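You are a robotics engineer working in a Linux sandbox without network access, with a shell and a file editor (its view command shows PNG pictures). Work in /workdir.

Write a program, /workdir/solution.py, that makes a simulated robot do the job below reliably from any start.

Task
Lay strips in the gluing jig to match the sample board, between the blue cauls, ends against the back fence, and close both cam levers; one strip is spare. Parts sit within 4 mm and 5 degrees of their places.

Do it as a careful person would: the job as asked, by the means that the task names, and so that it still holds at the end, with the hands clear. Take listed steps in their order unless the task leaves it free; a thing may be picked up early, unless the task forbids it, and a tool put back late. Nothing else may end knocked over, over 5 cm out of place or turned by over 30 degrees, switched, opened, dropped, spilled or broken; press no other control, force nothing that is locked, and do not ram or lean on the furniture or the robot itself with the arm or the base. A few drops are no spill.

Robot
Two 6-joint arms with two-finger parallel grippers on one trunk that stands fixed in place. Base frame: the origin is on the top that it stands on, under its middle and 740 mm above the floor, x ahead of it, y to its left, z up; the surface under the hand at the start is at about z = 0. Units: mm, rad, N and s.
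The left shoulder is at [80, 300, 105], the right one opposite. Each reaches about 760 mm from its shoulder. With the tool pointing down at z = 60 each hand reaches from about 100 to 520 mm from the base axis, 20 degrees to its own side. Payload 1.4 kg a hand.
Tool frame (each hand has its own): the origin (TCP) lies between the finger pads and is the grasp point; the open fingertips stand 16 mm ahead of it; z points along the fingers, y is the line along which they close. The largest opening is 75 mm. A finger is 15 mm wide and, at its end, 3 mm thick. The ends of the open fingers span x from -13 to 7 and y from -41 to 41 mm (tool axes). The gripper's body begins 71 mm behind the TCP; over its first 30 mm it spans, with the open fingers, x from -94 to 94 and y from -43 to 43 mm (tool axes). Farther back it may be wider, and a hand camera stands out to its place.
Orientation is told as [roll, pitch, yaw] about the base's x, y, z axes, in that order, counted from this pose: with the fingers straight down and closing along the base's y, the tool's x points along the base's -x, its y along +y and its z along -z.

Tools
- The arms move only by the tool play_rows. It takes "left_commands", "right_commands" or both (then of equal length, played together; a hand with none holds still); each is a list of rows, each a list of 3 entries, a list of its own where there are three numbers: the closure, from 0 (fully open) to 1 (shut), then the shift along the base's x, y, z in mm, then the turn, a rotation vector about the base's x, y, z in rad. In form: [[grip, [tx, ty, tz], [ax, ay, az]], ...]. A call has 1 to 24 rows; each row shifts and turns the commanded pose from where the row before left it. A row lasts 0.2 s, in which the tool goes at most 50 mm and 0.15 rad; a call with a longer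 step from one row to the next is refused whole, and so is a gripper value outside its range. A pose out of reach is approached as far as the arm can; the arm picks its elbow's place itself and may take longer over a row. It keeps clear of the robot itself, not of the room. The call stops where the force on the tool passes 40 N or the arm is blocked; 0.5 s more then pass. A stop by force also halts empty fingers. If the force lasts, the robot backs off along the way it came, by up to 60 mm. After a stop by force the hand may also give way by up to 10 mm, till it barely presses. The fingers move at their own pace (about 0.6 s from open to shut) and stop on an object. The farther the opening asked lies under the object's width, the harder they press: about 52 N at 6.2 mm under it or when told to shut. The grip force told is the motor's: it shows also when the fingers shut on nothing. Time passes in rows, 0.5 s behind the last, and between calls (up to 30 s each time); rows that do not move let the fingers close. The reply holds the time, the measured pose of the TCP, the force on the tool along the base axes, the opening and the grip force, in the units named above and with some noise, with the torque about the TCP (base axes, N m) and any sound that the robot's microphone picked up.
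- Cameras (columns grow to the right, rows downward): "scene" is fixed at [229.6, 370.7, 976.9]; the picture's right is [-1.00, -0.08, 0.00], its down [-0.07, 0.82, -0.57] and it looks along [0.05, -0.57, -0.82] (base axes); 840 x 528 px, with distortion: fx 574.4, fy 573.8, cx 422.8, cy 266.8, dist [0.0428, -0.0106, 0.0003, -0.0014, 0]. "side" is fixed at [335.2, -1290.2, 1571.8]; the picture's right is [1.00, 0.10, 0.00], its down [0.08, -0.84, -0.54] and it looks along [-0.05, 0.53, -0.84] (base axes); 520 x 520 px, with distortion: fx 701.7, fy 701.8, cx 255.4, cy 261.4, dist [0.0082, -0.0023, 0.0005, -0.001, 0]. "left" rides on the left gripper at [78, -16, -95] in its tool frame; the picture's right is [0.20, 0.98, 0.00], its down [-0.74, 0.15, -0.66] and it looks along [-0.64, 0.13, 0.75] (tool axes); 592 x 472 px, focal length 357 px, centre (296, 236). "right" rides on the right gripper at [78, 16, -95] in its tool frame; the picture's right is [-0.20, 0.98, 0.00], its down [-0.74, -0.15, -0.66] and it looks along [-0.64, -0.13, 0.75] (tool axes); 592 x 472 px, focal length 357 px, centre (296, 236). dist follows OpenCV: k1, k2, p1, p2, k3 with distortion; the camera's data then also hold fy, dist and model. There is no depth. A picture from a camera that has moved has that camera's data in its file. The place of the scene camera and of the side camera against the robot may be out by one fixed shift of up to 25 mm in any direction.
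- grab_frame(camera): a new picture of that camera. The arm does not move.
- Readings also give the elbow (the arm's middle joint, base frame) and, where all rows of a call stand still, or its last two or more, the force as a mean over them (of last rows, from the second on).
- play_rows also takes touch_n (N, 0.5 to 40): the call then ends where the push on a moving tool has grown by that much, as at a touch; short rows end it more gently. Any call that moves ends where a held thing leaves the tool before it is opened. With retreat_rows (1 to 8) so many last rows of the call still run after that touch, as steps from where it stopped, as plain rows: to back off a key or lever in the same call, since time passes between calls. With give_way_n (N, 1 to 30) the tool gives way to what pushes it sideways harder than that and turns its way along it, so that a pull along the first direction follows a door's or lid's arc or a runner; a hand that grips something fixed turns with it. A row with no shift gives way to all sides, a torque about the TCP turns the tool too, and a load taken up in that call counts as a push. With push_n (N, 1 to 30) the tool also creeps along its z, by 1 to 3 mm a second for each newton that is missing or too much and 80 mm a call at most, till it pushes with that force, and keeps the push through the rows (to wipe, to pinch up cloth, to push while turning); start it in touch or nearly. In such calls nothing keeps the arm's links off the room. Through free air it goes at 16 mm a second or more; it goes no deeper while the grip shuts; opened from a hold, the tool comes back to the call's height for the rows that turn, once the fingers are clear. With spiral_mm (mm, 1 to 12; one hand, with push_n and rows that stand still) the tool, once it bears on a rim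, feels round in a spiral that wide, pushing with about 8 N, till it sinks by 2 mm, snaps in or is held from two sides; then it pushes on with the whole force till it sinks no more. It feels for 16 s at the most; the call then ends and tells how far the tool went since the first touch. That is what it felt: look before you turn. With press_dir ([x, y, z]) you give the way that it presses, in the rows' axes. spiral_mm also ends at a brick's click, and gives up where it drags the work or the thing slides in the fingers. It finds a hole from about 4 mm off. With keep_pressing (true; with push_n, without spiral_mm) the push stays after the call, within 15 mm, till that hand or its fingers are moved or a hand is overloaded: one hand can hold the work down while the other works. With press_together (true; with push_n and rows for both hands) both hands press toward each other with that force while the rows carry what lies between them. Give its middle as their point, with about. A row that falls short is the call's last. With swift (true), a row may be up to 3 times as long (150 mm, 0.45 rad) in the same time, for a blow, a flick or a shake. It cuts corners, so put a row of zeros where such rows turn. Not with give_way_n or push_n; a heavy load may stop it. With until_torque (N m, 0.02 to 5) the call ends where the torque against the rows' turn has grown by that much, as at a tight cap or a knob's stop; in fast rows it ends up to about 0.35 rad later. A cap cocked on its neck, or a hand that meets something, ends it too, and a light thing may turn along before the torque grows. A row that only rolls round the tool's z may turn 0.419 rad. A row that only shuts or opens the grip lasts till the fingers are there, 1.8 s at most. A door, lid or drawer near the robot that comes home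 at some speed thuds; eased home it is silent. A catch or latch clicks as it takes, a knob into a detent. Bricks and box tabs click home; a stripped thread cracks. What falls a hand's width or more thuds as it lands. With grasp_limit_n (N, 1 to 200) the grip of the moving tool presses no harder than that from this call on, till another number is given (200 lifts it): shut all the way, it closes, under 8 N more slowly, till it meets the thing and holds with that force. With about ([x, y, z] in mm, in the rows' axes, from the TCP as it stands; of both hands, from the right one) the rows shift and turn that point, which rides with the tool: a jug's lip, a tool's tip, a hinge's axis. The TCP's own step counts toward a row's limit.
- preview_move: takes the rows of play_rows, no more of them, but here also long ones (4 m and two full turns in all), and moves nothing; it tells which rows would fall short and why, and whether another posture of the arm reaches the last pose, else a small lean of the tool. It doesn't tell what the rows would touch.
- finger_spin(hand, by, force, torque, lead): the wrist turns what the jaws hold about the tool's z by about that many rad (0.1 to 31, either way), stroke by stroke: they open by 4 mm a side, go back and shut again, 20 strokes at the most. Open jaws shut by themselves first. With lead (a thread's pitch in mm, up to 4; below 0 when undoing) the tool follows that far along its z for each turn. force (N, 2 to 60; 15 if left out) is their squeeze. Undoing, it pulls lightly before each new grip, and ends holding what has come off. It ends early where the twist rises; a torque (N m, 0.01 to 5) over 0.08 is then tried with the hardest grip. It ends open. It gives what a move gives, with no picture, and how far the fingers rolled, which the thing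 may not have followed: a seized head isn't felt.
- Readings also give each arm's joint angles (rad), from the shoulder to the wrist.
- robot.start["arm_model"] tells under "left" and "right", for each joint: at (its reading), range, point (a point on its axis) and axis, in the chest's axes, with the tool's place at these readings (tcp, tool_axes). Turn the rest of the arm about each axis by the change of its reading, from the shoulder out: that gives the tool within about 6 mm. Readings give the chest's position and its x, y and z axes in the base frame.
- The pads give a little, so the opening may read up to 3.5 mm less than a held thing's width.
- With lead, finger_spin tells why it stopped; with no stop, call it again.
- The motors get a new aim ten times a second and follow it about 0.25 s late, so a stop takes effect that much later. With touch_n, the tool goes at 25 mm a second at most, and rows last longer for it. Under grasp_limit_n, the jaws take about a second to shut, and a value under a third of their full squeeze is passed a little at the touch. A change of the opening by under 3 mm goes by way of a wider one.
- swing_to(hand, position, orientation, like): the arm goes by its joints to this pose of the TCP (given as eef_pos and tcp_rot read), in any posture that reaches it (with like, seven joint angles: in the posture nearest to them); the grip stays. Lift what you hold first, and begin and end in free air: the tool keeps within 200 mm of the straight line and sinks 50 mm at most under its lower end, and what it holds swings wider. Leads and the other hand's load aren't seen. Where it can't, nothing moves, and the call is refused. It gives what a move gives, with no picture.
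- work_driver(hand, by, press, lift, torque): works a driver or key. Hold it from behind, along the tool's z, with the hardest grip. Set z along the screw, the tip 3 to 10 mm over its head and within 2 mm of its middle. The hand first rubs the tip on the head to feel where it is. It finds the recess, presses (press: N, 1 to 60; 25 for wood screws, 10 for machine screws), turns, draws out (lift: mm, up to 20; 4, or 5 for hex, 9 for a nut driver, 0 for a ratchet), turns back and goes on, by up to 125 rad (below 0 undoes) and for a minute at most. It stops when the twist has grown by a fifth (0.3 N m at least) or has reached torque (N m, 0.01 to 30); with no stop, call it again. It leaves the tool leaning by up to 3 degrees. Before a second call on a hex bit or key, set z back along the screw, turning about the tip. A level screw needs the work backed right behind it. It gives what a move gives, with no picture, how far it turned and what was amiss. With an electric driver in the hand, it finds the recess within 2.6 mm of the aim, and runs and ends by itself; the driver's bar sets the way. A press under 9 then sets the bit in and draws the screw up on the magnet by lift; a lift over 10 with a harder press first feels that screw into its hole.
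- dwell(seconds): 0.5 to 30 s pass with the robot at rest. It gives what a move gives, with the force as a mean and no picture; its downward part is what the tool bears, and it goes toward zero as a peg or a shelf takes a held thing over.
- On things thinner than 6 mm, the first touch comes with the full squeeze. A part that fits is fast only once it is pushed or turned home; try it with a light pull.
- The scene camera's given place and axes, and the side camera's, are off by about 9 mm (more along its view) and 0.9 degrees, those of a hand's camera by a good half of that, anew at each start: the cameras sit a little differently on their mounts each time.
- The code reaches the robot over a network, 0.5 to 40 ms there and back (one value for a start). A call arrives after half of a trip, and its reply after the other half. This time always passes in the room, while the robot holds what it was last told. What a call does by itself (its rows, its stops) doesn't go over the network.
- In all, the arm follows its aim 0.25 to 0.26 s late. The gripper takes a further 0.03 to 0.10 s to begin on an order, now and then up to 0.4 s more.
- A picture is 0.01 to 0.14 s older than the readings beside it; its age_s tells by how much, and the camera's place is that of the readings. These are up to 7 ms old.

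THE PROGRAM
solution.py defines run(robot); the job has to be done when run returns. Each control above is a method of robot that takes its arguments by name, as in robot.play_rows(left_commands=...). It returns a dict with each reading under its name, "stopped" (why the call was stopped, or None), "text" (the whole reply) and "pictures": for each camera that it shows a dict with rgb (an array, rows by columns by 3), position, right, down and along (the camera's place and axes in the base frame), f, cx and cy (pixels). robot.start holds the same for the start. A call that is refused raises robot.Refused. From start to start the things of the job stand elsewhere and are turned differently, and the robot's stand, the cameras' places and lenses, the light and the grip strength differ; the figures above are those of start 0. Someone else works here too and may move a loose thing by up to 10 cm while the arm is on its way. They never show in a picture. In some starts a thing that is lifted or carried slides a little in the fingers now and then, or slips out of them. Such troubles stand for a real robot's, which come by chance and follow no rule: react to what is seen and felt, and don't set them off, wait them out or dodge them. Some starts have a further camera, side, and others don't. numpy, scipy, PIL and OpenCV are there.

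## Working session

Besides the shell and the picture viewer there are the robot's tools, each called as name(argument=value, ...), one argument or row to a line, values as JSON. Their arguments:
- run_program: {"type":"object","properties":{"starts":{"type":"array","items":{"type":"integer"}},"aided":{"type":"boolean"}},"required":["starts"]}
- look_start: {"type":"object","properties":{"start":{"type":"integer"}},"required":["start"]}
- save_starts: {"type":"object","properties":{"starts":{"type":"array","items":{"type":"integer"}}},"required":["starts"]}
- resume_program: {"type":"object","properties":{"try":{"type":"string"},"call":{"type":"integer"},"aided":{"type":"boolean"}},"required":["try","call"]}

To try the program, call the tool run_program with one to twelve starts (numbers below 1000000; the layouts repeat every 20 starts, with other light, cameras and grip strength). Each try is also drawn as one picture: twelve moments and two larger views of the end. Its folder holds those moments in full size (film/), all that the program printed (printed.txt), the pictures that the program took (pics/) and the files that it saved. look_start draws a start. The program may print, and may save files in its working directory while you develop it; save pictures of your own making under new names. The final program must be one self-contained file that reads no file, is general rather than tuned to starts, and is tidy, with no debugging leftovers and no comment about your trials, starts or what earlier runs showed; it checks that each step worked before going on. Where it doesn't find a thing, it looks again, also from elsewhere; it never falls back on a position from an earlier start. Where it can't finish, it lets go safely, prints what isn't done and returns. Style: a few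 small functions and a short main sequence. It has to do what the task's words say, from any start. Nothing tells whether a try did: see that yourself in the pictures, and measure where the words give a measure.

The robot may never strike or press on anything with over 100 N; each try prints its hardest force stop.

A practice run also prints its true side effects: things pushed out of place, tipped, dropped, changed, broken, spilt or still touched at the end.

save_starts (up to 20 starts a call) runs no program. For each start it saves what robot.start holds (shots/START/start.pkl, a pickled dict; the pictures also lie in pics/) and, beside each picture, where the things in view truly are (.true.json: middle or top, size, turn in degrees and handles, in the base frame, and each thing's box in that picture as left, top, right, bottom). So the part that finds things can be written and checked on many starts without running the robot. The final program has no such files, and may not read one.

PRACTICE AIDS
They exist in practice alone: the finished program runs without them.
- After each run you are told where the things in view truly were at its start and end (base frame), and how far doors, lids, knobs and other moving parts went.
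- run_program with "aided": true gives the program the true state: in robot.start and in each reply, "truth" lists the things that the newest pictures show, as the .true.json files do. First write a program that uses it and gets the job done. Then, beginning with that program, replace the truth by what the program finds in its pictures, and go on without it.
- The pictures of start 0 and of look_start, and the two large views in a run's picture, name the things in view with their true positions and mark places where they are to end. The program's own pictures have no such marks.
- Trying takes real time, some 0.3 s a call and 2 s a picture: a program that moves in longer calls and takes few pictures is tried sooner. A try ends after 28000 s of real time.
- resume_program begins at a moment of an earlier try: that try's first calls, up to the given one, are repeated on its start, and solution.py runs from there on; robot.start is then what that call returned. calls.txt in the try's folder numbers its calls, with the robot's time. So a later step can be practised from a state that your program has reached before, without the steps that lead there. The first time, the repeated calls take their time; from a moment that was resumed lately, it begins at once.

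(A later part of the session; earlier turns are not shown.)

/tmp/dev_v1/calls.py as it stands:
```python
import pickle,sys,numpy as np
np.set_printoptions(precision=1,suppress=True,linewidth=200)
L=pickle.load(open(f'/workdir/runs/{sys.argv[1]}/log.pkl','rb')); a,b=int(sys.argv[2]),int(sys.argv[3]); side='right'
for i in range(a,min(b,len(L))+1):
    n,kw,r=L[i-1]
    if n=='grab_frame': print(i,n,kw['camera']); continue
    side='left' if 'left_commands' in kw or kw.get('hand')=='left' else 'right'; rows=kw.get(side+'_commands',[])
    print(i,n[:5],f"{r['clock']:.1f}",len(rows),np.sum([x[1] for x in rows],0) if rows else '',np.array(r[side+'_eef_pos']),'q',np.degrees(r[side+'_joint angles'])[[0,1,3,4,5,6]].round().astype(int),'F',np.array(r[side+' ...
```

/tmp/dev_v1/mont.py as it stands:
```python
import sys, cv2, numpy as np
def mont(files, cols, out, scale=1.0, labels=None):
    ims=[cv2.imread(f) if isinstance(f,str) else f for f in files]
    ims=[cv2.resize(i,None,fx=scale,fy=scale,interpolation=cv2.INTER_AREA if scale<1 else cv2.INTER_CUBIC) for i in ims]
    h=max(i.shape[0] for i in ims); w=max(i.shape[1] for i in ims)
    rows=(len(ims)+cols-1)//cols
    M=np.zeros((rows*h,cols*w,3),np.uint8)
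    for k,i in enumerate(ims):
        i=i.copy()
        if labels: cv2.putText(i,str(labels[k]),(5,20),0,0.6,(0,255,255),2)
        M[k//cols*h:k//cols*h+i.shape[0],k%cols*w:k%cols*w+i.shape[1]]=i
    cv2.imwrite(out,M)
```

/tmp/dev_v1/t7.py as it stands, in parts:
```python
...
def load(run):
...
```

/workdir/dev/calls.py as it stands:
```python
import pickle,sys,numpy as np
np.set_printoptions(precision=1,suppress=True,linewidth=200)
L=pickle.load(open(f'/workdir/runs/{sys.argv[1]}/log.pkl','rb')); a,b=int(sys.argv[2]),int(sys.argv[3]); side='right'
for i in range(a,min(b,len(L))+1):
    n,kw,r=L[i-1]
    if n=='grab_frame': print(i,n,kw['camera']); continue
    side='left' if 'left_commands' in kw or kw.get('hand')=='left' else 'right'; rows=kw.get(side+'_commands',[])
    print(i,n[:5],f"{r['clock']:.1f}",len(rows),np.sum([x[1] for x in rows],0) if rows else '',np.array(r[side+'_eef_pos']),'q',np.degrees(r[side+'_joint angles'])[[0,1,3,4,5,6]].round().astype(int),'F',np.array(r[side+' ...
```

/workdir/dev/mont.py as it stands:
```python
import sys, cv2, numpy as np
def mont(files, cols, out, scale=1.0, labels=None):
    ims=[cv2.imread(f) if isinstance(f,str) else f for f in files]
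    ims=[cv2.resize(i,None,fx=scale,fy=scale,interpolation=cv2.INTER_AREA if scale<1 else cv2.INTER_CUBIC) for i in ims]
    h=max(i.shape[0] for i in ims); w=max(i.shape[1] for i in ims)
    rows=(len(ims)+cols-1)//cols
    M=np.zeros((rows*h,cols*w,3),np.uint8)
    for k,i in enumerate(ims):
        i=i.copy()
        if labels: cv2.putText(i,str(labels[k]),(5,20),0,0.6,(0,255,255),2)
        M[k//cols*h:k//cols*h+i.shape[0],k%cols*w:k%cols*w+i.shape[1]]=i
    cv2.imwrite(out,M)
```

View /workdir/view/a.png

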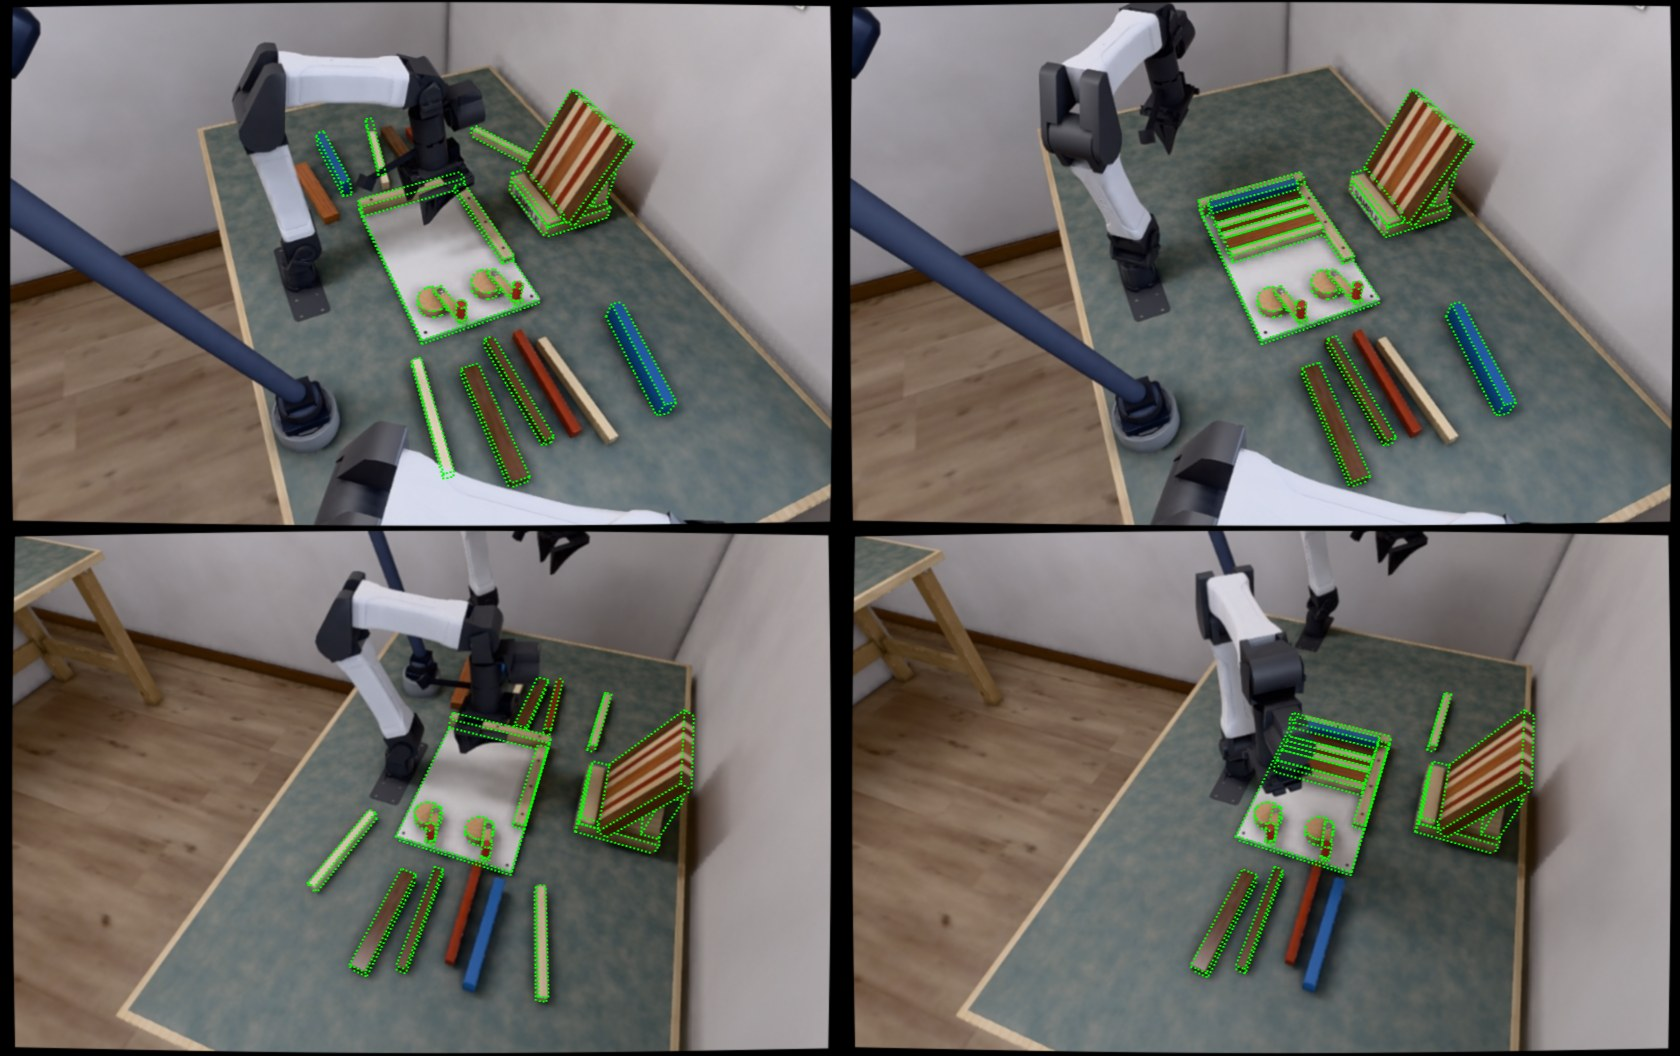

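```bash
cd /workdir/runs; grep -n "" 018_start3/log.txt | sed -n 25,95p | cut -c1-260
```

```text
25:[79 146s] > pick right maple [638, -410, 11] 102
26:[82 158s] look o017 0.9s [0.8, 0.8, -0.6, -0.6, 0.2, -0.6] [361.0, 0.73] | *maple[-0.3,-0.5,0.0,0.1]; narrow walnut!=wide walnut[-1.7,-5.2,0.0,0.3]
27:[84 164s] look o018 0.7s [1.3, 0.5, 1.3, -0.2, 0.4, -0.1] [251.0, 0.82] | *maple[1.4,-1.6,0.0,0.3]; narrow walnut!=wide walnut[-1.7,-5.2,0.0,0.3]
28:[84 164s] GRASP back -0 lean 0 roll -20 open 20 j3 43 maple cover [0.019999999552965164, 0.029999999329447746, 0.6399999856948853, 0.20000000298023224, 0.07999999821186066, 0.0] 0.84
29:[93 177s] look o019 1.2s [-0.4, -0.2, -0.6, 0.4, -0.3, -0.1] [198.0, 0.81] | *maple[1.0,1.2,3.7,-0.4] tilt18/20; narrow walnut!=wide walnut[-1.7,-5.2,0.0,0.3]
30:[93 177s] > lay 
31:[96 191s] look o020 1.3s [-2.3, -0.6, -1.4, 0.2, 0.1, 0.2] [729.0, 0.72] | *maple[0.9,-0.5,0.3,0.3] tilt3/1; narrow walnut!=wide walnut[-1.7,-5.2,0.0,0.3]
32:[100 196s] look o021 1.5s [2.2, 1.2, -1.1, 0.1, -0.0, -0.4] [502.0, 0.76] | *maple[0.3,-0.8,-0.1,0.5] tilt3/0; narrow walnut!=wide walnut[-1.7,-5.2,0.0,0.3]
33:[107 206s] look o022 1.1s [-0.5, 0.7, 0.4, -0.1, 0.0, 0.2] [679.0, 0.72] | *maple[0.0,-0.7,0.0,0.5]; narrow walnut!=wide walnut[-1.7,-5.2,0.0,0.3]
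34:[107 206s] > push_sideways maple [  0.  -15.7   0.5]
35:[116 221s] look o023 0.8s [-1.3, -1.9, 1.8, 0.1, -0.3, 0.5] [865.0, 0.82] | *maple[-0.8,0.8,0.0,0.1]; narrow walnut!=wide walnut[-1.7,-5.2,0.0,0.3]
36:[116 221s] > pick right padauk [385, -576, 11] 93
37:[119 232s] look o024 0.9s [1.0, 0.9, -1.5, -0.3, -0.1, -0.4] [196.0, 0.62] | *padauk[-2.8,1.7,0.0,-0.3]; narrow walnut!=wide walnut[-1.8,-5.0,0.0,-0.1]
38:[121 236s] look o025 0.7s [-0.2, -0.5, 1.0, -0.1, -0.0, -0.0] [219.0, 0.68] | *padauk[-2.1,1.4,0.0,-0.2]; narrow walnut!=wide walnut[-1.3,-5.4,0.0,-0.2]
39:[121 236s] GRASP back -80 lean 10 roll -0 open 28 j3 54 padauk cover [0.0, 0.0, 0.0, 0.0, 0.9900000095367432, 0.0] 0.87
40:[130 247s] look o026 1.1s [-0.6, -0.3, -0.1, 0.0, -0.0, -0.0] [163.0, 0.84] | *padauk[-3.1,0.4,-0.8,-0.2]; narrow walnut!=wide walnut[0.4,-5.9,0.0,-0.1]
41:[130 247s] > lay 
42:[133 256s] look o027 1.6s [0.7, -1.4, 0.0, -0.1, 1.2, 0.0] [735.0, 0.74] | *padauk[0.6,1.3,1.7,0.6]; narrow walnut!=wide walnut[0.4,-5.9,0.0,-0.1]
43:[137 261s] look o028 1.8s [-0.1, 1.3, 0.1, -0.1, -0.2, -0.3] [683.0, 0.73] | *padauk[0.3,1.5,1.0,0.4] tilt2/2; narrow walnut!=wide walnut[0.4,-5.9,0.0,-0.1]
44:[144 272s] look o029 1.3s [1.1, 0.7, -0.7, 0.3, -0.1, 0.2] [793.0, 0.71] | *padauk[1.6,0.9,0.0,0.5]; narrow walnut!=wide walnut[0.4,-5.9,0.0,-0.1]
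45:[144 272s] > push_sideways padauk [ -1.6 -16.9   0.5]
46:[153 288s] look o030 1.1s [-1.4, -1.4, 0.7, 0.4, -0.8, 0.6] [984.0, 0.83] | *padauk[1.0,-0.6,0.0,-0.0]; narrow walnut!=wide walnut[0.4,-5.9,0.0,-0.1]
47:[153 288s] > pick left maple [591, 126, 11] 99
48:[160 305s] look o031 0.7s [7.6, 5.9, 1.5, 0.2, 4.9, 1.4] [790.0, 0.71] | *maple[0.9,0.5,0.0,0.1]; narrow walnut!=wide walnut[0.4,-5.9,0.0,-0.1]
49:[163 316s] look o032 2.4s [-7.0, 3.7, 1.2, 0.1, -0.5, 0.1] [203.0, 0.71] | *maple[-3.3,-4.7,0.0,0.4]; narrow walnut!=wide walnut[0.4,-5.9,0.0,-0.1]
50:[165 324s] look o033 0.7s [0.0, -1.6, -1.4, 0.1, 0.1, -0.1] [131.0, 0.79] | *maple[-6.5,-1.3,0.0,0.2]; narrow walnut!=wide walnut[0.4,-5.9,0.0,-0.1]
51:[165 324s] GRASP back -0 lean -10 roll -10 open 20 j3 51 maple cover [0.019999999552965164, 0.12999999523162842, 0.5799999833106995, 0.18000000715255737, 0.07000000029802322, 0.0] 0.79
52:[176 337s] look o034 1.1s [0.0, 0.0, 0.1, -0.0, 0.0, 0.0] [142.0, 0.8] | *maple[-1.8,-2.4,-3.8,-0.1] tilt11/11; narrow walnut!=wide walnut[0.4,-5.9,0.0,-0.1]
53:[176 337s] > set_aside 
54:[180 355s] look o035 1.0s [-4.1, 7.1, 3.2, 0.7, -0.3, -0.5] [566.0, 0.74] | *maple[1.6,-3.0,8.0,0.7]; narrow walnut!=wide walnut[0.4,-5.9,0.0,-0.1]
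55:[188 363s] look o036 0.9s [0.8, -0.5, -0.2, -0.1, 0.4, 0.6] [378.0, 0.68] | *maple[-1.9,-2.5,9.3,0.2] tilt3/1; narrow walnut!=wide walnut[0.4,-5.9,0.0,-0.1]
56:[191 368s] > pick left maple [121, -54, 11] -105
57:[193 376s] look o037 1.3s [0.2, -3.1, -0.3, -0.5, 0.4, -0.0] [656.0, 0.76] | *maple[1.0,-2.3,0.0,0.1]; narrow walnut!=wide walnut[0.4,-5.9,0.0,-0.1]
58:[195 379s] look o038 0.7s [1.9, 3.4, 0.8, 0.1, -0.0, -0.2] [552.0, 0.74] | *maple[2.7,-2.4,0.0,0.1]; narrow walnut!=wide walnut[0.4,-5.9,0.0,-0.1]
59:[195 379s] GRASP back -0 lean 0 roll 0 open 28 j3 90 maple cover [0.009999999776482582, 0.05999999865889549, 0.7599999904632568, 0.11999999731779099, 0.03999999910593033, 0.0] 0.76
60:[200 386s] look o039 1.2s [-1.2, -0.3, 1.2, 0.2, -0.3, -0.1] [522.0, 0.72] | *maple[3.9,-2.6,0.1,-0.0]; narrow walnut!=wide walnut[0.4,-5.9,0.0,-0.1]
61:[200 386s] > set_aside 
62:[202 410s] look o040 1.3s [-0.5, -0.4, -0.2, -0.4, 0.1, 0.7] [353.0, 0.73] | *maple[3.2,-0.9,-1.3,-0.1]; narrow walnut!=wide walnut[0.4,-5.9,0.0,-0.1]
63:[206 414s] look o041 1.1s [-0.1, 0.0, -0.5, -0.2, -0.2, 0.0] [210.0, 0.68] | *maple[2.5,-2.7,-1.3,0.1]; narrow walnut!=wide walnut[0.4,-5.9,0.0,-0.1]
64:[209 420s] > pick left maple [120, 61, 11] -75
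65:[211 430s] look o042 4.6s [0.8, -1.1, 0.3, 0.3, -0.5, -0.2] [444.0, 0.75] +(wide walnut [204, 127, 11] 77) | *maple[-0.6,-2.1,0.0,0.1]; cherry!=wide walnut[0.8,4.8,0.0,0.8]; narrow walnut!=wide walnut[0.4,-5.9,0.0,-0.1]
66:[213 436s] look o043 0.7s [-1.5, 1.4, 1.7, 0.3, -0.5, 0.0] [486.0, 0.67] | *maple[-1.3,-1.8,0.0,-0.1]; cherry!=wide walnut[0.8,4.8,0.0,0.9]; narrow walnut!=wide walnut[0.4,-5.9,0.0,-0.1]
67:[213 436s] GRASP back -0 lean 0 roll 0 open 28 j3 121 maple cover [0.009999999776482582, 0.10999999940395355, 0.6600000262260437, 0.14000000059604645, 0.05000000074505806, 0.0] 0.73
68:[218 443s] look o044 1.3s [0.4, -0.0, 0.2, -0.1, 0.3, -0.1] [525.0, 0.7] | *maple[-2.7,-2.1,2.9,0.4]; cherry!=wide walnut[0.5,4.6,0.0,0.8]; narrow walnut!=wide walnut[0.4,-5.9,0.0,-0.1]
69:[218 443s] > set_aside 
70:[220 449s] look o045 1.3s [0.5, 0.6, -1.1, -0.7, 0.7, -0.2] [718.0, 0.76] | *maple[-5.8,-2.7,6.8,0.7] tilt3/2; cherry!=wide walnut[0.5,4.6,0.0,0.8]; narrow walnut!=wide walnut[0.4,-5.9,0.0,-0.1]
71:[231 460s] look o046 1.5s [0.4, -1.2, 0.9, 0.2, 0.0, 0.3] [515.0, 0.74] | *maple[-9.2,-2.1,7.0,0.1] tilt4/1; cherry!=wide walnut[0.5,4.6,0.0,0.8]; narrow walnut!=wide walnut[0.4,-5.9,0.0,-0.1]
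72:[234 465s] > pick left maple [137, -74, 11] -76
73:[236 474s] look o047 1.6s [-2.2, -0.4, -1.6, 0.2, -0.2, -0.3] [813.0, 0.73] | *maple[0.1,-2.8,0.0,-0.1]; cherry!=wide walnut[0.5,4.6,0.0,0.8]; narrow walnut!=wide walnut[0.4,-5.9,0.0,-0.1]
74:[238 477s] look o048 0.8s [2.1, -0.4, 1.0, 0.0, 0.1, 0.1] [677.0, 0.74] | *maple[0.2,-2.4,0.0,-0.2]; cherry!=wide walnut[0.5,4.6,0.0,0.8]; narrow walnut!=wide walnut[0.4,-5.9,0.0,-0.1]
75:[238 477s] GRASP back -20 lean 0 roll 0 open 28 j3 70 maple cover [0.009999999776482582, 0.18000000715255737, 0.5699999928474426, 0.1599999964237213, 0.05999999865889549, 0.0] 0.68
76:[244 484s] look o049 1.6s [-0.8, 1.0, 1.2, 0.0, -0.1, -0.1] [604.0, 0.75] | *maple[0.8,-1.8,-0.3,-0.3]; cherry!=wide walnut[0.5,4.6,0.0,0.8]; narrow walnut!=wide walnut[0.4,-5.9,0.0,-0.1]
77:[244 484s] > set_aside 
78:[246 520s] look o050 1.1s [0.6, -4.1, -3.3, 0.0, -0.6, 0.1] [505.0, 0.69] | *maple[-0.2,0.3,-3.1,-0.1]; cherry!=wide walnut[0.5,4.6,0.0,0.8]; narrow walnut!=wide walnut[0.4,-5.9,0.0,-0.1]
79:[254 529s] look o051 1.4s [-2.4, 1.2, -2.4, -0.0, -0.2, -0.4] [372.0, 0.71] | *maple[3.7,-0.8,-3.0,0.1] tilt9/8; cherry!=wide walnut[0.5,4.6,0.0,0.8]; narrow walnut!=wide walnut[0.4,-5.9,0.0,-0.1] MISS widew[396,169,11]
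80:[257 536s] > pick left maple [345, 59, 11] 15
81:[259 544s] look o052 5.1s [1.1, 1.1, -0.1, -0.1, 0.2, 0.2] [621.0, 0.61] -(maple [344, 62, 11] 14) +(maple [331, 121, 11] 94) | cherry!=wide walnut[0.5,5.0,0.0,0.6]; narrow walnut!=wide walnut[0.4,-5.9,0.0,-0.1] MISS caul[287,125,20] maple[348,61,43]
82:[259 544s] PRINT setback: the maple isn't where it was
83:[259 544s] > recover 
84:[259 544s] > pick left maple [331, 121, 11] 94
85:[261 558s] look o053 4.1s [1.7, -1.9, 0.4, -0.0, 0.1, 0.3] [734.0, 0.63] | *maple[5.9,3.0,0.0,-0.3]; cherry!=wide walnut[0.6,2.9,0.0,0.6]; narrow walnut!=wide walnut[0.4,-5.9,0.0,-0.1]
86:[263 564s] look o054 1.1s [-0.6, 1.6, 0.1, -0.3, 0.3, -0.3] [484.0, 0.61] | *maple[2.3,2.5,0.0,0.1]; cherry!=wide walnut[1.4,0.5,0.0,0.7]; narrow walnut!=wide walnut[0.4,-5.9,0.0,-0.1]
87:[263 564s] GRASP back -0 lean 0 roll 0 open 28 j3 105 maple cover [0.019999999552965164, 0.09000000357627869, 0.6800000071525574, 0.14000000059604645, 0.05000000074505806, 0.0] 0.6
88:[271 573s] look o055 1.3s [0.6, 0.6, 0.5, -0.3, 0.2, -0.3] [469.0, 0.65] | *maple[4.8,2.6,6.5,0.6]; cherry!=wide walnut[1.7,1.0,0.0,0.9]; narrow walnut!=wide walnut[0.4,-5.9,0.0,-0.1] MISS maple[359,61,75]
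89:[271 573s] > set_aside 
90:[273 582s] look o056 1.4s [0.8, 0.7, 3.1, 0.7, 0.4, 0.2] [515.0, 0.63] | *maple[0.7,2.9,7.7,0.7] tilt5/1; cherry!=wide walnut[1.7,1.0,0.0,0.9]; narrow walnut!=wide walnut[0.4,-5.9,0.0,-0.1] MISS maple[210,-90,70]
91:[280 590s] look o057 1.2s [0.1, 0.6, 0.3, -0.0, -0.0, -0.1] [414.0, 0.65] | *maple[-0.5,2.7,8.0,-0.2] tilt4/0; cherry!=wide walnut[1.7,1.0,0.0,0.9]; narrow walnut!=wide walnut[0.4,-5.9,0.0,-0.1] MISS maple[213,-98,49]
92:[283 596s] > pick left maple [119, -60, 11] -90
93:[285 607s] look o058 1.7s [-1.4, -2.9, -1.9, 0.1, -0.3, 0.2] [673.0, 0.64] | *maple[-0.4,3.1,0.0,-0.7]; cherry!=wide walnut[1.7,1.0,0.0,0.9]; narrow walnut!=wide walnut[0.4,-5.9,0.0,-0.1] MISS maple[219,-116,40]
94:[287 611s] look o059 1.3s [2.1, 2.1, 2.7, -0.1, 0.3, -0.3] [392.0, 0.54] | *maple[-1.3,2.4,0.0,-0.4]; cherry!=wide walnut[1.7,1.0,0.0,0.9]; narrow walnut!=wide walnut[0.4,-5.9,0.0,-0.1]
95:[287 611s] GRASP back -60 lean 0 roll 0 open 28 j3 64 maple cover [0.019999999552965164, 0.23999999463558197, 0.49000000953674316, 0.15000000596046448, 0.07000000029802322, 0.0] 0.6
```

```bash
cd /workdir/runs; for s in 0 8 3; do grep -B3 -A2 "out of reach" 018_start$s/log.txt | cut -c1-200; done; python3 - <<'E'
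import pickle
for s in (0,8,3):
    L=pickle.load(open(f'/workdir/runs/018_start{s}/log.pkl','rb'))
    for i,(n,kw,r) in enumerate(L):
        if 'out of reach' in r['text']: print(s,i+1,[l[:400] for l in r['text'].split('\n') if 'out of reach' in l])
E
```

```text
[132 224s] > lay 
[135 233s] look o027 1.6s [-1.1, -0.3, -1.6, 0.0, 0.3, -0.1] [1042.0, 0.75] | *padauk[-0.5,-0.3,-0.5,0.5]
[138 237s] look o028 1.3s [-0.5, -0.3, 0.0, -0.0, -0.2, 0.0] [895.0, 0.73] | *padauk[-1.3,-0.2,0.4,0.4]
[143 245s] PRINT setback: the right arm: out of reach
[143 245s] > recover 
[144 247s] > push_sideways padauk [  0.1 -16.8  -0.3]
--
[163 289s] > lay 
[166 298s] look o033 1.8s [-0.5, 1.6, -2.1, -0.0, 0.4, -0.2] [988.0, 0.74] | *maple[3.1,-1.0,0.5,-0.4]
[169 302s] look o034 1.7s [-0.9, -1.1, 1.6, 0.2, -0.4, 0.2] [906.0, 0.72] | *maple[5.3,-0.2,-0.7,-0.4]
[175 313s] PRINT setback: the right arm: out of reach
[175 313s] > recover 
[176 314s] > push_sideways maple [  7.3 -17.3  -0.1]
[23 47s] > lay 
[25 53s] look o007 2.0s [1.6, -1.4, -1.2, -0.3, 0.3, -0.8] [851.0, 0.81] | *caul[5.3,-3.1,-1.6,0.0]
[29 59s] look o008 1.8s [0.7, -1.4, -1.3, -0.1, -0.0, -0.0] [743.0, 0.81] | *caul[3.8,-3.9,-1.0,0.1] tilt5/0
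[35 69s] PRINT setback: the right arm: out of reach
[35 69s] > recover 
[36 70s] > push_sideways caul [  5.6 -14.3   0.5]
--
[55 100s] > lay 
[57 107s] look o013 2.0s [-0.5, 2.1, 1.3, 0.4, -0.8, -0.3] [713.0, 0.75] | *wide walnut[3.5,-0.5,-3.0,-0.5] tilt2/2
[60 112s] look o014 1.7s [-0.2, 0.4, 0.1, 0.2, 0.3, 0.3] [495.0, 0.65] | *wide walnut[5.9,-0.3,-3.5,-0.5] tilt3/1
[66 121s] PRINT setback: the right arm: out of reach
[66 121s] > recover 
[67 123s] > push_sideways wide walnut [  6.2 -23.5   0.3]
--
[148 272s] > lay 
[150 283s] look o033 1.3s [-1.0, -0.6, -3.9, 0.4, 0.3, -0.3] [995.0, 0.76] | *maple[-2.3,0.0,1.3,0.1]
[153 287s] look o034 1.4s [-0.2, 0.6, 0.8, 0.4, -0.2, -0.3] [680.0, 0.75] | *maple[-0.5,0.7,-0.2,0.8]
[158 296s] PRINT setback: the right arm: out of reach
[158 296s] > recover 
[159 297s] > push_sideways maple [  1.7 -18.6   0.3]
--
[181 339s] > lay 
[183 345s] look o040 1.4s [-1.3, 1.2, -3.6, -0.1, 0.1, -0.5] [987.0, 0.75] | *cherry[1.3,0.0,-0.1,0.4] tilt2/1
[186 349s] look o041 1.2s [-0.1, -0.3, 0.2, 0.3, 0.2, -0.2] [731.0, 0.77] | *cherry[2.0,0.2,-0.2,0.6]
[192 358s] PRINT setback: the right arm: out of reach
[192 358s] > recover 
[193 359s] > push_sideways cherry [  3.2 -18.6   0.3]
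[285 607s] look o058 1.7s [-1.4, -2.9, -1.9, 0.1, -0.3, 0.2] [673.0, 0.64] | *maple[-0.4,3.1,0.0,-0.7]; cherry!=wide walnut[1.7,1.0,0.0,0.9]; narrow walnut!=wide walnut[0.4,-5.9,0.0,-0.1] MISS maple[2
[287 611s] look o059 1.3s [2.1, 2.1, 2.7, -0.1, 0.3, -0.3] [392.0, 0.54] | *maple[-1.3,2.4,0.0,-0.4]; cherry!=wide walnut[1.7,1.0,0.0,0.9]; narrow walnut!=wide walnut[0.4,-5.9,0.0,-0.1]
[287 611s] GRASP back -60 lean 0 roll 0 open 28 j3 64 maple cover [0.019999999552965164, 0.23999999463558197, 0.49000000953674316, 0.15000000596046448, 0.07000000029802322, 0.0] 0.6
[292 617s] PRINT setback: the left arm: out of reach
[292 617s] > recover 
[293 619s] > pick right maple [119, -61, 11] -90
0 142 ["right hand out of reach, approached as far as the arm can: row 1 (row 1: the arm can't take that pose from this posture; short by 0.0 mm and 0.07 rad)"]
0 174 ["right hand out of reach, approached as far as the arm can: row 1 (row 1: the arm can't take that pose from this posture; short by 0.0 mm and 0.052 rad)"]
8 34 ["right hand out of reach, approached as far as the arm can: row 1 (row 1: the arm can't take that pose from this posture; short by 0.0 mm and 0.052 rad)"]
8 65 ["right hand out of reach, approached as far as the arm can: row 1 (row 1: the arm can't take that pose from this posture; short by 0.0 mm and 0.052 rad)"]
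8 157 ["right hand out of reach, approached as far as the arm can: row 1 (row 1: the arm can't take that pose from this posture; short by 0.0 mm and 0.07 rad)"]
8 191 ["right hand out of reach, approached as far as the arm can: row 1 (row 1: the arm can't take that pose from this posture; short by 0.0 mm and 0.07 rad)"]
3 291 ["left hand out of reach, approached as far as the arm can: row 3 (row 3: the arm would meet the robot's body; short by 6.0 mm and 0.0 rad)"]
```

```bash
cd /workdir/dev; python3 calls.py 018_start0 137 146; python3 calls.py 018_start8 29 37;  python3 calls.py 018_start3 286 294; sed -n 1,24p ../runs/018_start3/log.txt | cut -c1-420 | head -8
```

```text
137 play_ 236.8 4 [ -2.5   2.7 -45.7] [ 309.1 -234.8   33. ] q [ 13  -3 128  41  92  16] F [0 0 2] 15.0 
138 grab_frame right
139 play_ 239.7 5 [25.5  1.6  0.9] [ 322.5 -233.7   28.9] q [ 13   0 126  40  92  16] F [-8 -1  2] 15.0 
140 play_ 241.1 4 [ 5.  -0.1 -0.1] [ 322.8 -233.8   29.3] q [ 13   1 125  41  92  15] F [-8  0  3] 15.0 
141 play_ 242.4 4 [ 5.  -0.1 -0.1] [ 322.7 -233.8   29.8] q [ 13   2 124  43  92  15] F [-9  0  3] 15.0 
142 play_ 244.5 4 [0. 0. 0.] [ 321.8 -233.7   29.6] q [ 13   2 124  43  92  15] F [0 1 0] 23.1  right hand out of reach, approached as far as the arm can: row 1 (row 1: the arm can't take that pose from this posture; short by 0.0 mm and 0.07 rad)
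143 swing 245.2 0  [ 321.8 -233.7   29.6] q [ 13   2 124  43  92  15] F [0 0 1] 23.1 
144 play_ 246.8 5 [-10.9   0.8  55.9] [ 310.6 -234.7   75.5] q [ 13  -3 118  53  92  15] F [ 0 -1 -2] 23.1 
145 play_ 249.2 8 [ 27.2 -22.8 -21.5] [ 337.  -255.2   64.2] q [ -1  15 103  65  74   1] F [-4  1 -1] 0.0 
146 play_ 250.2 2 [ -1.5  -0.2 -13.1] [ 337.2 -254.8   59.6] q [ -1  16 104  63  73   1] F [1 1 1] 0.0 
29 grab_frame right
30 play_ 62.2 5 [ 20.4   2.9 -12.9] [ 238.9 -165.2   49.5] q [ 29   0 123  57  86  30] F [-3 -1  0] 19.1 
31 play_ 63.5 4 [ 5.  -0.1 -0.1] [ 243.5 -165.    49.7] q [ 28   0 122  57  86  29] F [-3 -1 -1] 19.1 
32 play_ 64.8 4 [ 5.  -0.1 -0.1] [ 245.  -165.    50.6] q [ 28   1 121  58  86  29] F [-6 -1  1] 19.1 
33 play_ 66.2 4 [ 5.  -0.1 -0.1] [ 245.4 -165.2   52.3] q [ 28   2 120  59  85  28] F [-6 -1  2] 19.1 
34 play_ 68.2 4 [0. 0. 0.] [ 244.5 -165.1   52.5] q [ 28   2 120  59  85  28] F [0 0 1] 27.4  right hand out of reach, approached as far as the arm can: row 1 (row 1: the arm can't take that pose from this posture; short by 0.0 mm and 0.052 rad)
35 swing 68.9 0  [ 244.5 -165.1   52.5] q [ 28   2 120  59  85  28] F [-1  0  0] 27.4 
36 play_ 70.5 5 [ 3.5 -5.5 56.6] [ 244.6 -169.2  100.9] q [ 27  -1 112  70  85  27] F [-1  2 -2] 27.4 
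37 play_ 72.2 5 [ -9.1 -21.1 -29.9] [ 238.9 -192.    79.3] q [ 17  -8 124  61  77  19] F [3 2 2] 0.0 
286 play_ 610.9 5 [ -3.7 -89.6 -51.8] [ 106.5 -128.8   67.9] q [85 43 57 74 91 -5] F [ 0  7 -1] 43.8 
287 grab_frame left
288 play_ 613.2 2 [ -2.9   4.3 -20. ] [ 104.9 -132.2   59.6] q [85 44 58 73 90 -4] F [1 0 3] 43.8 
289 play_ 614.2 2 [-0.6 -0.2 -2.7] [ 104.1 -130.7   57.2] q [85 44 58 73 90 -4] F [ 1 -2  6] 43.8 
290 play_ 615.1 2 [-0.3 -0.6 -0.1] [ 104.1 -130.7   57.1] q [85 44 58 72 90 -4] F [ 1 -1  5] 43.8 
291 play_ 616.3 4 [ -0.1   0.7 -28.2] [ 103.3 -128.2   52.7] q [85 43 61 70 90 -4] F [ 0 -3 15] 44.0  left hand out of reach, approached as far as the arm can: row 3 (row 3: the arm would meet the robot's body; short by 6.0 mm and 0.0 rad)
292 swing 617.1 0  [ 104.6 -128.    54.5] q [85 43 62 70 91 -4] F [0 1 3] 43.9 
293 play_ 619.0 7 [-0.1  1.5 49.2] [ 105.2 -126.2  106.8] q [85 43 49 82 91 -4] F [ 0  8 -3] 43.9 
294 play_ 628.2 24 [155.2 541.   83.8] [257.4 415.  186.8] q [-30  -9  98  79  91   1] F [2 1 3] 43.9 
[10 13s] look o001 0.6s [-0.4, 0.1, 0.9, -0.6, -0.2, 3.0] [658.0, 0.68] | 
[11 13s] survey o002 8.5s scene  +(padauk [386, -573, 11] 93) +(wide walnut [286, -517, 11] 86) +(caul [442, -503, 20] 90) +(maple [642, -413, 11] 103) +(maple [593, 123, 11] 99) |  MISS caul[288,126,20] maple[342,122,11] cherry[215,130,11] maple[126,-461,11] padauk[467,107,11] widew[396,170,11] narrow[335,-525,11]
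[11 13s] > pick right caul [442, -503, 20] 90
[13 27s] look o003 2.5s [1.5, 9.0, -2.1, -0.9, 0.0, -0.4] [460.0, 0.86] | *caul[-0.4,0.8,0.0,-0.5]
[15 31s] look o004 1.0s [1.2, -0.1, 1.3, -0.1, -0.2, 0.0] [471.0, 0.83] | *caul[-1.2,1.3,0.0,-0.3]
[15 31s] GRASP back -0 lean 0 roll 0 open 28 j3 65 caul cover [0.0, 0.0, 0.0, 0.0, 0.0, 0.9900000095367432] 0.85
[20 38s] look o005 1.5s [0.1, 1.7, -0.9, 0.0, -0.0, -0.1] [415.0, 0.85] | *caul[-1.4,1.3,0.6,-0.0]
[20 38s] > lay 
```

```bash
cd /workdir/runs; grep -n "" 018_start2/log.txt | sed -n 22,140p | cut -c1-230
```

```text
22:[44 96s] look o010 1.5s [0.2, 0.4, 0.7, 0.5, -0.4, 0.2] [630.0, 0.8] | *caul[0.1,-1.2,0.5,0.9] tilt0/0
23:[44 96s] > pick right caul [456, -532, 20] 84
24:[46 99s] look o011 1.1s [0.1, -0.4, -0.2, 0.2, 0.1, -0.2] [653.0, 0.8] | *caul[0.1,-1.1,0.0,0.8]
25:[48 102s] look o012 1.5s [-0.4, -0.2, 1.1, -0.0, -0.1, 0.0] [605.0, 0.81] | *caul[0.0,-0.7,0.0,0.7]
26:[48 102s] GRASP back -0 lean 0 roll 0 open 28 j3 64 caul cover [0.0, 0.0, 0.0, 0.0, 0.0, 0.9900000095367432] 0.88
27:[54 110s] look o013 1.6s [-0.2, -0.3, 0.2, -0.1, -0.0, 0.1] [670.0, 0.77] | *caul[3.1,-0.8,0.8,0.7]
28:[54 110s] > lay 
29:[57 128s] look o014 1.7s [-4.5, 2.1, 3.2, -0.2, -0.3, 0.3] [475.0, 0.79] | *caul[5.9,-0.8,-4.5,-0.1]
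30:[60 132s] look o015 1.5s [-0.1, -2.4, -2.7, -0.1, 1.0, -0.1] [405.0, 0.8] | *caul[4.8,-1.4,-1.1,0.1]
31:[68 143s] look o016 0.8s [1.8, 2.4, 0.4, 0.2, -0.4, -0.1] [622.0, 0.75] | *caul[-2.3,-0.8,0.0,0.0]
32:[68 143s] > push_sideways caul [ -2.3 -12.9   1. ]
33:[77 159s] look o017 0.9s [1.2, -1.6, 1.8, -0.3, -0.2, 0.2] [562.0, 0.71] | *caul[0.7,-2.1,0.0,-0.1]
34:[77 159s] > pick right wide walnut [267, -464, 11] 88
35:[80 169s] look o018 1.1s [-0.0, -0.0, -3.5, -0.2, 0.0, -0.3] [619.0, 0.82] | *wide walnut[-1.5,1.8,0.0,0.1]
36:[82 172s] look o019 1.2s [0.5, 0.4, -1.0, -0.2, 0.1, 0.1] [678.0, 0.75] | *wide walnut[-1.2,2.5,0.0,0.2]
37:[82 172s] GRASP back -0 lean 0 roll 0 open 28 j3 117 wide walnut cover [0.0, 0.0, 0.009999999776482582, 0.9399999976158142, 0.03999999910593033, 0.0] 0.76
38:[87 178s] look o020 2.0s [-0.1, 0.3, -0.2, -0.1, -0.1, 0.0] [671.0, 0.77] | *wide walnut[0.9,2.7,1.0,0.5]
39:[87 178s] > lay 
40:[89 186s] look o021 1.4s [-1.7, 0.7, 4.7, 1.0, -0.1, 0.3] [452.0, 0.78] | *wide walnut[-3.7,0.7,-2.9,-0.3]
41:[93 191s] look o022 1.3s [1.9, 0.3, -0.3, 0.8, 0.0, -0.2] [415.0, 0.69] | *wide walnut[-5.6,0.6,-4.2,0.3] tilt4/1
42:[101 202s] look o023 1.4s [-0.1, -0.0, -0.2, -0.3, 0.3, 0.0] [527.0, 0.69] | *wide walnut[3.4,-0.3,0.0,-0.1]
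43:[101 202s] > push_sideways wide walnut [ -3.4 -18.8   1.9]
44:[110 217s] look o024 0.9s [-1.9, -1.2, -0.2, 0.0, 0.4, 0.4] [637.0, 0.78] | *wide walnut[1.0,-0.5,0.0,-0.2]; maple[2.3,-7.7,0.0,0.6]
45:[110 217s] > pick right maple [157, -450, 11] 58
46:[112 227s] look o025 1.8s [1.6, 0.2, -1.9, -0.1, -1.1, -0.4] [535.0, 0.73] | maple[2.3,-7.7,0.0,0.6]; *maple[0.4,0.9,0.0,-0.3]
47:[114 230s] look o026 0.7s [-0.8, -0.9, 1.0, 0.0, -0.2, 0.2] [390.0, 0.75] | maple[2.3,-7.7,0.0,0.6]; *maple[0.9,1.1,0.0,-0.3]
48:[114 230s] GRASP back -0 lean 0 roll 0 open 28 j3 143 maple cover [0.03999999910593033, 0.17000000178813934, 0.6000000238418579, 0.10999999940395355, 0.05000000074505806, 0.0] 0.76
49:[119 237s] look o027 1.0s [0.5, 0.0, -0.4, -0.1, 0.2, -0.2] [313.0, 0.73] | maple[2.3,-7.7,0.0,0.6]; *maple[0.7,0.4,0.9,-0.3]
50:[119 237s] > lay 
51:[122 249s] look o028 1.4s [-0.4, -1.1, -0.6, 0.3, 1.1, 0.2] [623.0, 0.72] | maple[2.3,-7.7,0.0,0.6]; *maple[0.2,0.1,0.3,0.6]
52:[126 254s] PRINT setback: the right arm: stopped in row 1 (right hand): the held thing left the tool; the commanded pose is now the measured one
53:[126 254s] > recover 
54:[128 257s] > hunt 
55:[130 261s] look o029 0.4s [-1.5, 0.8, 0.9, -0.6, -0.7, -0.4] [512.0, 0.64] |  MISS maple[327,-68,20]
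56:[130 261s] STRAY ('maple [339, -95, 50] 176', False, [0.0, 0.73, 0.69], [0.69, 0.59, 0.98, 0.42, 0.59, 1.0])
57:[132 270s] RELOC maple [ 15. -20.  15.  39.   0.  -0.]
58:[132 270s] look o030 1.9s [0.2, 1.1, 0.1, 0.4, 0.6, 0.4] [1012.0, 0.58] | *maple[1.0,-1.6,22.8,1.7] tilt90/87
59:[132 270s] STRAY None
60:[134 281s] look o031 0.7s [1.3, -2.2, 2.0, -0.9, -0.7, -0.3] [640.0, 0.55] | 
61:[134 281s] STRAY ('maple [324, -88, 32] 177', False, [0.02, 0.52, 0.86], [0.87, 0.68, 0.9, 0.79, 0.69, 1.0])
62:[136 291s] RELOC maple [ 0.  3. 15. 29.  0. -1.]
63:[136 291s] look o032 1.8s [-0.1, 0.8, -2.8, 0.2, 0.5, -0.1] [881.0, 0.63] | *maple[3.5,14.3,27.2,1.6] tilt90/60
64:[136 291s] > pick right maple [324, -86, 47] 176
65:[138 299s] look o033 3.4s [-2.6, 0.5, -2.5, 0.2, 0.6, 0.1] [859.0, 0.63] | maple[0.7,-8.4,0.0,-0.6]; *maple[2.2,11.3,25.7,1.4] tilt90/63
66:[140 304s] look o034 0.8s [1.7, -1.1, -1.1, 0.3, -0.5, -0.1] [635.0, 0.64] | maple[-1.2,-8.4,0.0,-0.6]; *maple[-0.9,6.6,20.1,1.8] tilt90/60
67:[142 306s] look o035 1.3s [2.1, 1.1, 0.9, 0.1, 0.2, -0.0] [693.0, 0.64] | *maple[9.8,6.7,16.6,2.1] tilt90/65
68:[144 308s] look o036 1.0s [0.5, -0.3, -0.5, -0.0, -0.4, 0.0] [623.0, 0.63] | *maple[13.6,5.0,14.4,2.2] tilt90/68
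69:[144 308s] GRASP back -0 lean 0 roll -0 open 28 j3 107 maple cover [0.019999999552965164, 0.23999999463558197, 0.5799999833106995, 0.09000000357627869, 0.03999999910593033, 0.0] 0.68
70:[151 318s] PRINT setback: what the fingers closed on is 1 mm wide
71:[151 318s] > recover 
72:[152 320s] > pick right maple [594, -336, 11] 85
73:[154 331s] look o037 1.3s [-0.7, 1.4, 1.5, 0.1, -0.4, 0.2] [518.0, 0.65] | maple!=wide walnut[7.6,32.4,3.0,8.0] tilt90/0; *maple[-1.0,0.3,0.0,0.5]
74:[156 337s] look o038 0.7s [1.0, -0.6, 1.3, -0.4, 0.4, -0.0] [282.0, 0.75] | maple!=wide walnut[7.6,32.4,3.0,8.0] tilt90/0; *maple[-0.1,-0.3,0.0,0.6]
75:[156 337s] GRASP back 0 lean -0 roll -20 open 20 j3 59 maple cover [0.009999999776482582, 0.029999999329447746, 0.6800000071525574, 0.20000000298023224, 0.05999999865889549, 0.0] 0.79
76:[161 343s] look o039 1.2s [0.1, -0.7, 0.7, 0.1, 0.2, 0.1] [169.0, 0.73] | maple!=wide walnut[7.6,32.4,3.0,8.0] tilt90/0; *maple[-1.1,-1.5,0.3,0.0] tilt20/20
77:[161 343s] > lay 
78:[164 354s] look o040 1.0s [-4.2, -0.6, -0.4, 0.2, 0.2, -0.0] [645.0, 0.65] | maple!=wide walnut[7.6,32.4,3.0,8.0] tilt90/0; *maple[-2.6,-0.1,-1.0,0.8]
79:[171 361s] look o041 1.0s [2.3, 1.6, -1.6, -0.1, 0.4, -0.2] [591.0, 0.7] | *maple[-3.1,-9.8,18.0,1.9] tilt90/2; *maple[-3.4,-0.8,-1.0,0.9]
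80:[179 372s] look o042 1.4s [0.6, 0.2, 1.2, 0.3, -0.1, 0.2] [700.0, 0.64] | *maple[14.3,-7.9,3.0,11.3] tilt90/0; *maple[1.6,-2.3,-16.0,0.3]
81:[179 372s] > push_sideways maple [  2.7 -19.3   1.3]
82:[188 387s] look o043 1.5s [-2.4, -0.4, 1.5, 0.0, -0.7, 0.2] [738.0, 0.59] | maple[1.6,-8.2,0.0,-0.2]; *maple[8.0,7.6,3.0,7.1] tilt90/0; *maple[-2.1,9.8,-16.0,0.1]
83:[188 387s] > pick right padauk [381, -506, 11] 97
84:[191 397s] look o044 1.0s [1.8, 0.1, -2.2, -1.3, -0.3, -0.1] [363.0, 0.78] | *padauk[-2.3,-0.1,0.0,0.2]; maple[1.6,-8.2,0.0,-0.2]; maple[8.4,3.9,3.0,6.0] tilt90/0; maple[-2.1,6.0,-16.0,-1.0]
85:[193 400s] look o045 0.9s [0.2, 0.5, -1.0, 0.3, 0.0, 0.1] [333.0, 0.8] | *padauk[-4.3,0.3,0.0,0.3]; maple[1.6,-8.2,0.0,-0.2]; maple[8.4,3.9,3.0,6.0] tilt90/0; maple[-2.1,6.0,-16.0,-1.0]
86:[193 400s] GRASP back -0 lean 0 roll 0 open 28 j3 80 padauk cover [0.0, 0.0, 0.0, 0.0, 0.9800000190734863, 0.0] 0.79
87:[198 406s] look o046 1.3s [-0.4, 0.4, -0.3, 0.2, 0.0, -0.0] [282.0, 0.81] | *padauk[-4.7,0.9,1.4,-0.3]; maple[1.6,-8.2,0.0,-0.2]; maple[8.4,3.9,3.0,6.0] tilt90/0; maple[-2.1,6.0,-16.0,-1.0]
88:[198 406s] > lay 
89:[200 413s] look o047 2.0s [-1.6, -2.6, 1.2, 0.3, 1.1, -0.1] [773.0, 0.61] | *padauk[-5.3,0.9,-0.1,0.6]; maple[1.6,-8.2,0.0,-0.2]; maple[8.4,3.9,3.0,6.0] tilt90/0; maple[-2.1,6.0,-16.0,-1.0]
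90:[204 419s] look o048 1.6s [2.3, 0.7, 0.2, 0.3, -0.5, 0.0] [617.0, 0.59] | *padauk[-4.9,0.7,-0.1,0.1] tilt2/0; maple[1.6,-8.2,0.0,-0.2]; maple[8.4,3.9,3.0,6.0] tilt90/0; maple[-2.1,6.0,-16.0,-1.0]
91:[213 432s] look o049 3.7s [0.5, 1.3, -0.0, -0.1, 0.0, -0.2] [819.0, 0.54] | *padauk[2.5,0.7,0.0,0.6]; maple[1.6,-8.2,0.0,-0.2]; maple[5.7,7.3,3.0,33.0] tilt90/0; maple[-2.2,-0.0,-16.0,0.0]
92:[213 432s] > push_sideways padauk [ -2.5 -19.7   0.6]
93:[222 450s] look o050 1.4s [-5.1, 0.4, 1.8, 0.7, 0.3, 0.6] [941.0, 0.61] | *padauk[0.5,-2.5,0.0,0.0]; maple[3.1,-9.8,0.0,-0.4]; maple[6.9,4.1,3.0,11.0] tilt90/0; maple[-3.4,-0.3,-16.0,-0.0]
94:[222 450s] > pick left maple [569, 249, 11] 106
95:[229 465s] look o051 0.6s [-9.4, 4.2, -0.9, -3.2, 0.6, 4.7] [940.0, 0.65] | padauk[0.5,-6.0,0.0,0.0]; *maple[3.1,-9.8,0.0,-0.4]; maple[6.9,4.4,3.0,11.0] tilt90/0; maple[-3.4,-0.0,-16.0,0.0]
96:[232 475s] look o052 3.2s [3.6, 2.4, 2.0, -0.3, -0.1, -0.0] [137.0, 0.85] | padauk[0.5,-6.0,0.0,0.0]; *maple[-2.0,-5.3,0.0,0.4]; maple[6.9,4.4,3.0,11.0] tilt90/0; maple[-3.4,-0.0,-16.0,0.0]
97:[234 482s] look o053 0.7s [-2.0, -0.1, 1.1, 0.5, 0.1, 0.1] [210.0, 0.79] | padauk[0.5,-6.0,0.0,0.0]; *maple[-4.1,-4.5,0.0,0.2]; maple[6.9,4.4,3.0,11.0] tilt90/0; maple[-3.4,-0.0,-16.0,0.0]
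98:[234 482s] GRASP back -0 lean -10 roll -0 open 28 j3 50 maple cover [0.009999999776482582, 0.019999999552965164, 0.75, 0.1599999964237213, 0.05000000074505806, 0.0] 0.79
99:[247 500s] look o054 1.0s [-0.0, -0.2, -0.3, -0.1, -0.0, -0.0] [130.0, 0.86] | padauk[0.5,-6.0,0.0,0.0]; *maple[-7.0,-4.9,-1.4,0.1] tilt2/2; maple[6.9,4.4,3.0,11.0] tilt90/0; maple[-3.4,-0.0,-16.0,0.0]
100:[247 500s] > set_aside 
101:[251 523s] look o055 1.3s [-0.8, -9.2, -0.3, -0.3, -0.8, -0.3] [320.0, 0.56] | padauk[0.5,-6.0,0.0,0.0]; *maple[-5.1,8.5,5.4,0.1] tilt2/1; maple[6.9,4.4,3.0,11.0] tilt90/0; maple[-3.4,-0.0,-16.0,0.0]
102:[262 535s] look o056 1.1s [0.6, 0.7, -0.6, 0.1, 0.2, 0.5] [303.0, 0.59] | padauk[0.5,-6.0,0.0,0.0]; *maple[-6.5,6.9,3.3,-0.3] tilt4/3; maple[6.9,4.4,3.0,11.0] tilt90/0; maple[-3.4,-0.0,-16.0,0.0] MISS cherry[167,64,11]
103:[265 541s] > pick left maple [126, -53, 11] -121
104:[267 551s] RELOC maple [ 8. 27.  0.  0.  0. -5.]
105:[267 551s] look o057 2.8s [0.7, 4.5, 2.0, 0.2, 0.4, -0.3] [619.0, 0.51] | padauk[0.5,-6.0,0.0,0.0]; *maple[-8.5,-5.8,-17.0,-3.2] tilt10/0; maple[6.9,4.4,3.0,11.0] tilt90/0; maple[-3.4,-0.0,-16.0,0.0] MISS cherry[168,65,11]
106:[269 555s] look o058 0.8s [0.5, 1.1, 0.7, -0.1, 0.2, -0.8] [399.0, 0.54] | padauk[0.5,-6.0,0.0,0.0]; *maple[-8.7,-1.1,-17.0,-1.0] tilt10/0; maple[6.9,4.4,3.0,11.0] tilt90/0; maple[-3.4,-0.0,-16.0,0.0]
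107:[271 557s] look o059 0.6s [0.1, -0.8, 0.4, -0.1, 0.2, 0.1] [451.0, 0.49] | padauk[0.5,-6.0,0.0,0.0]; *maple[-7.8,-1.6,-17.0,-1.5] tilt10/0; maple[6.9,4.4,3.0,11.0] tilt90/0; maple[-3.4,-0.0,-16.0,0.0]
108:[271 557s] GRASP back -0 lean 0 roll 0 open 28 j3 88 maple cover [0.019999999552965164, 0.05000000074505806, 0.6600000262260437, 0.18000000715255737, 0.07000000029802322, 0.0] 0.43
109:[280 567s] RELOC maple [27. -0. 16.  0. 11. -0.]
110:[280 567s] look o060 1.8s [-0.2, 0.0, -0.1, 0.3, -0.1, 0.3] [391.0, 0.66] | padauk[0.5,-6.0,0.0,0.0]; *maple[-32.1,1.3,2.4,-0.1] tilt10/10; maple[6.9,4.4,3.0,11.0] tilt90/0; maple[-3.4,-0.0,-16.0,0.0]
111:[280 567s] > set_aside 
112:[280 567s] PRINT not done: there is no free place for the maple
```

```bash
cd /workdir/dev; python3 -c "
from mont import *
d='../runs/018_start2/'
f=['o029s','o030','o031s','o032','o033','o036']
mont([d+x+'.jpg' for x in f],3,'/workdir/view/a.png',1.0,f)"; ls ../runs/018_start2/pics | head -5
```

```text
000_left.json
000_left.png
000_right.json
000_right.png
000_scene.json
```

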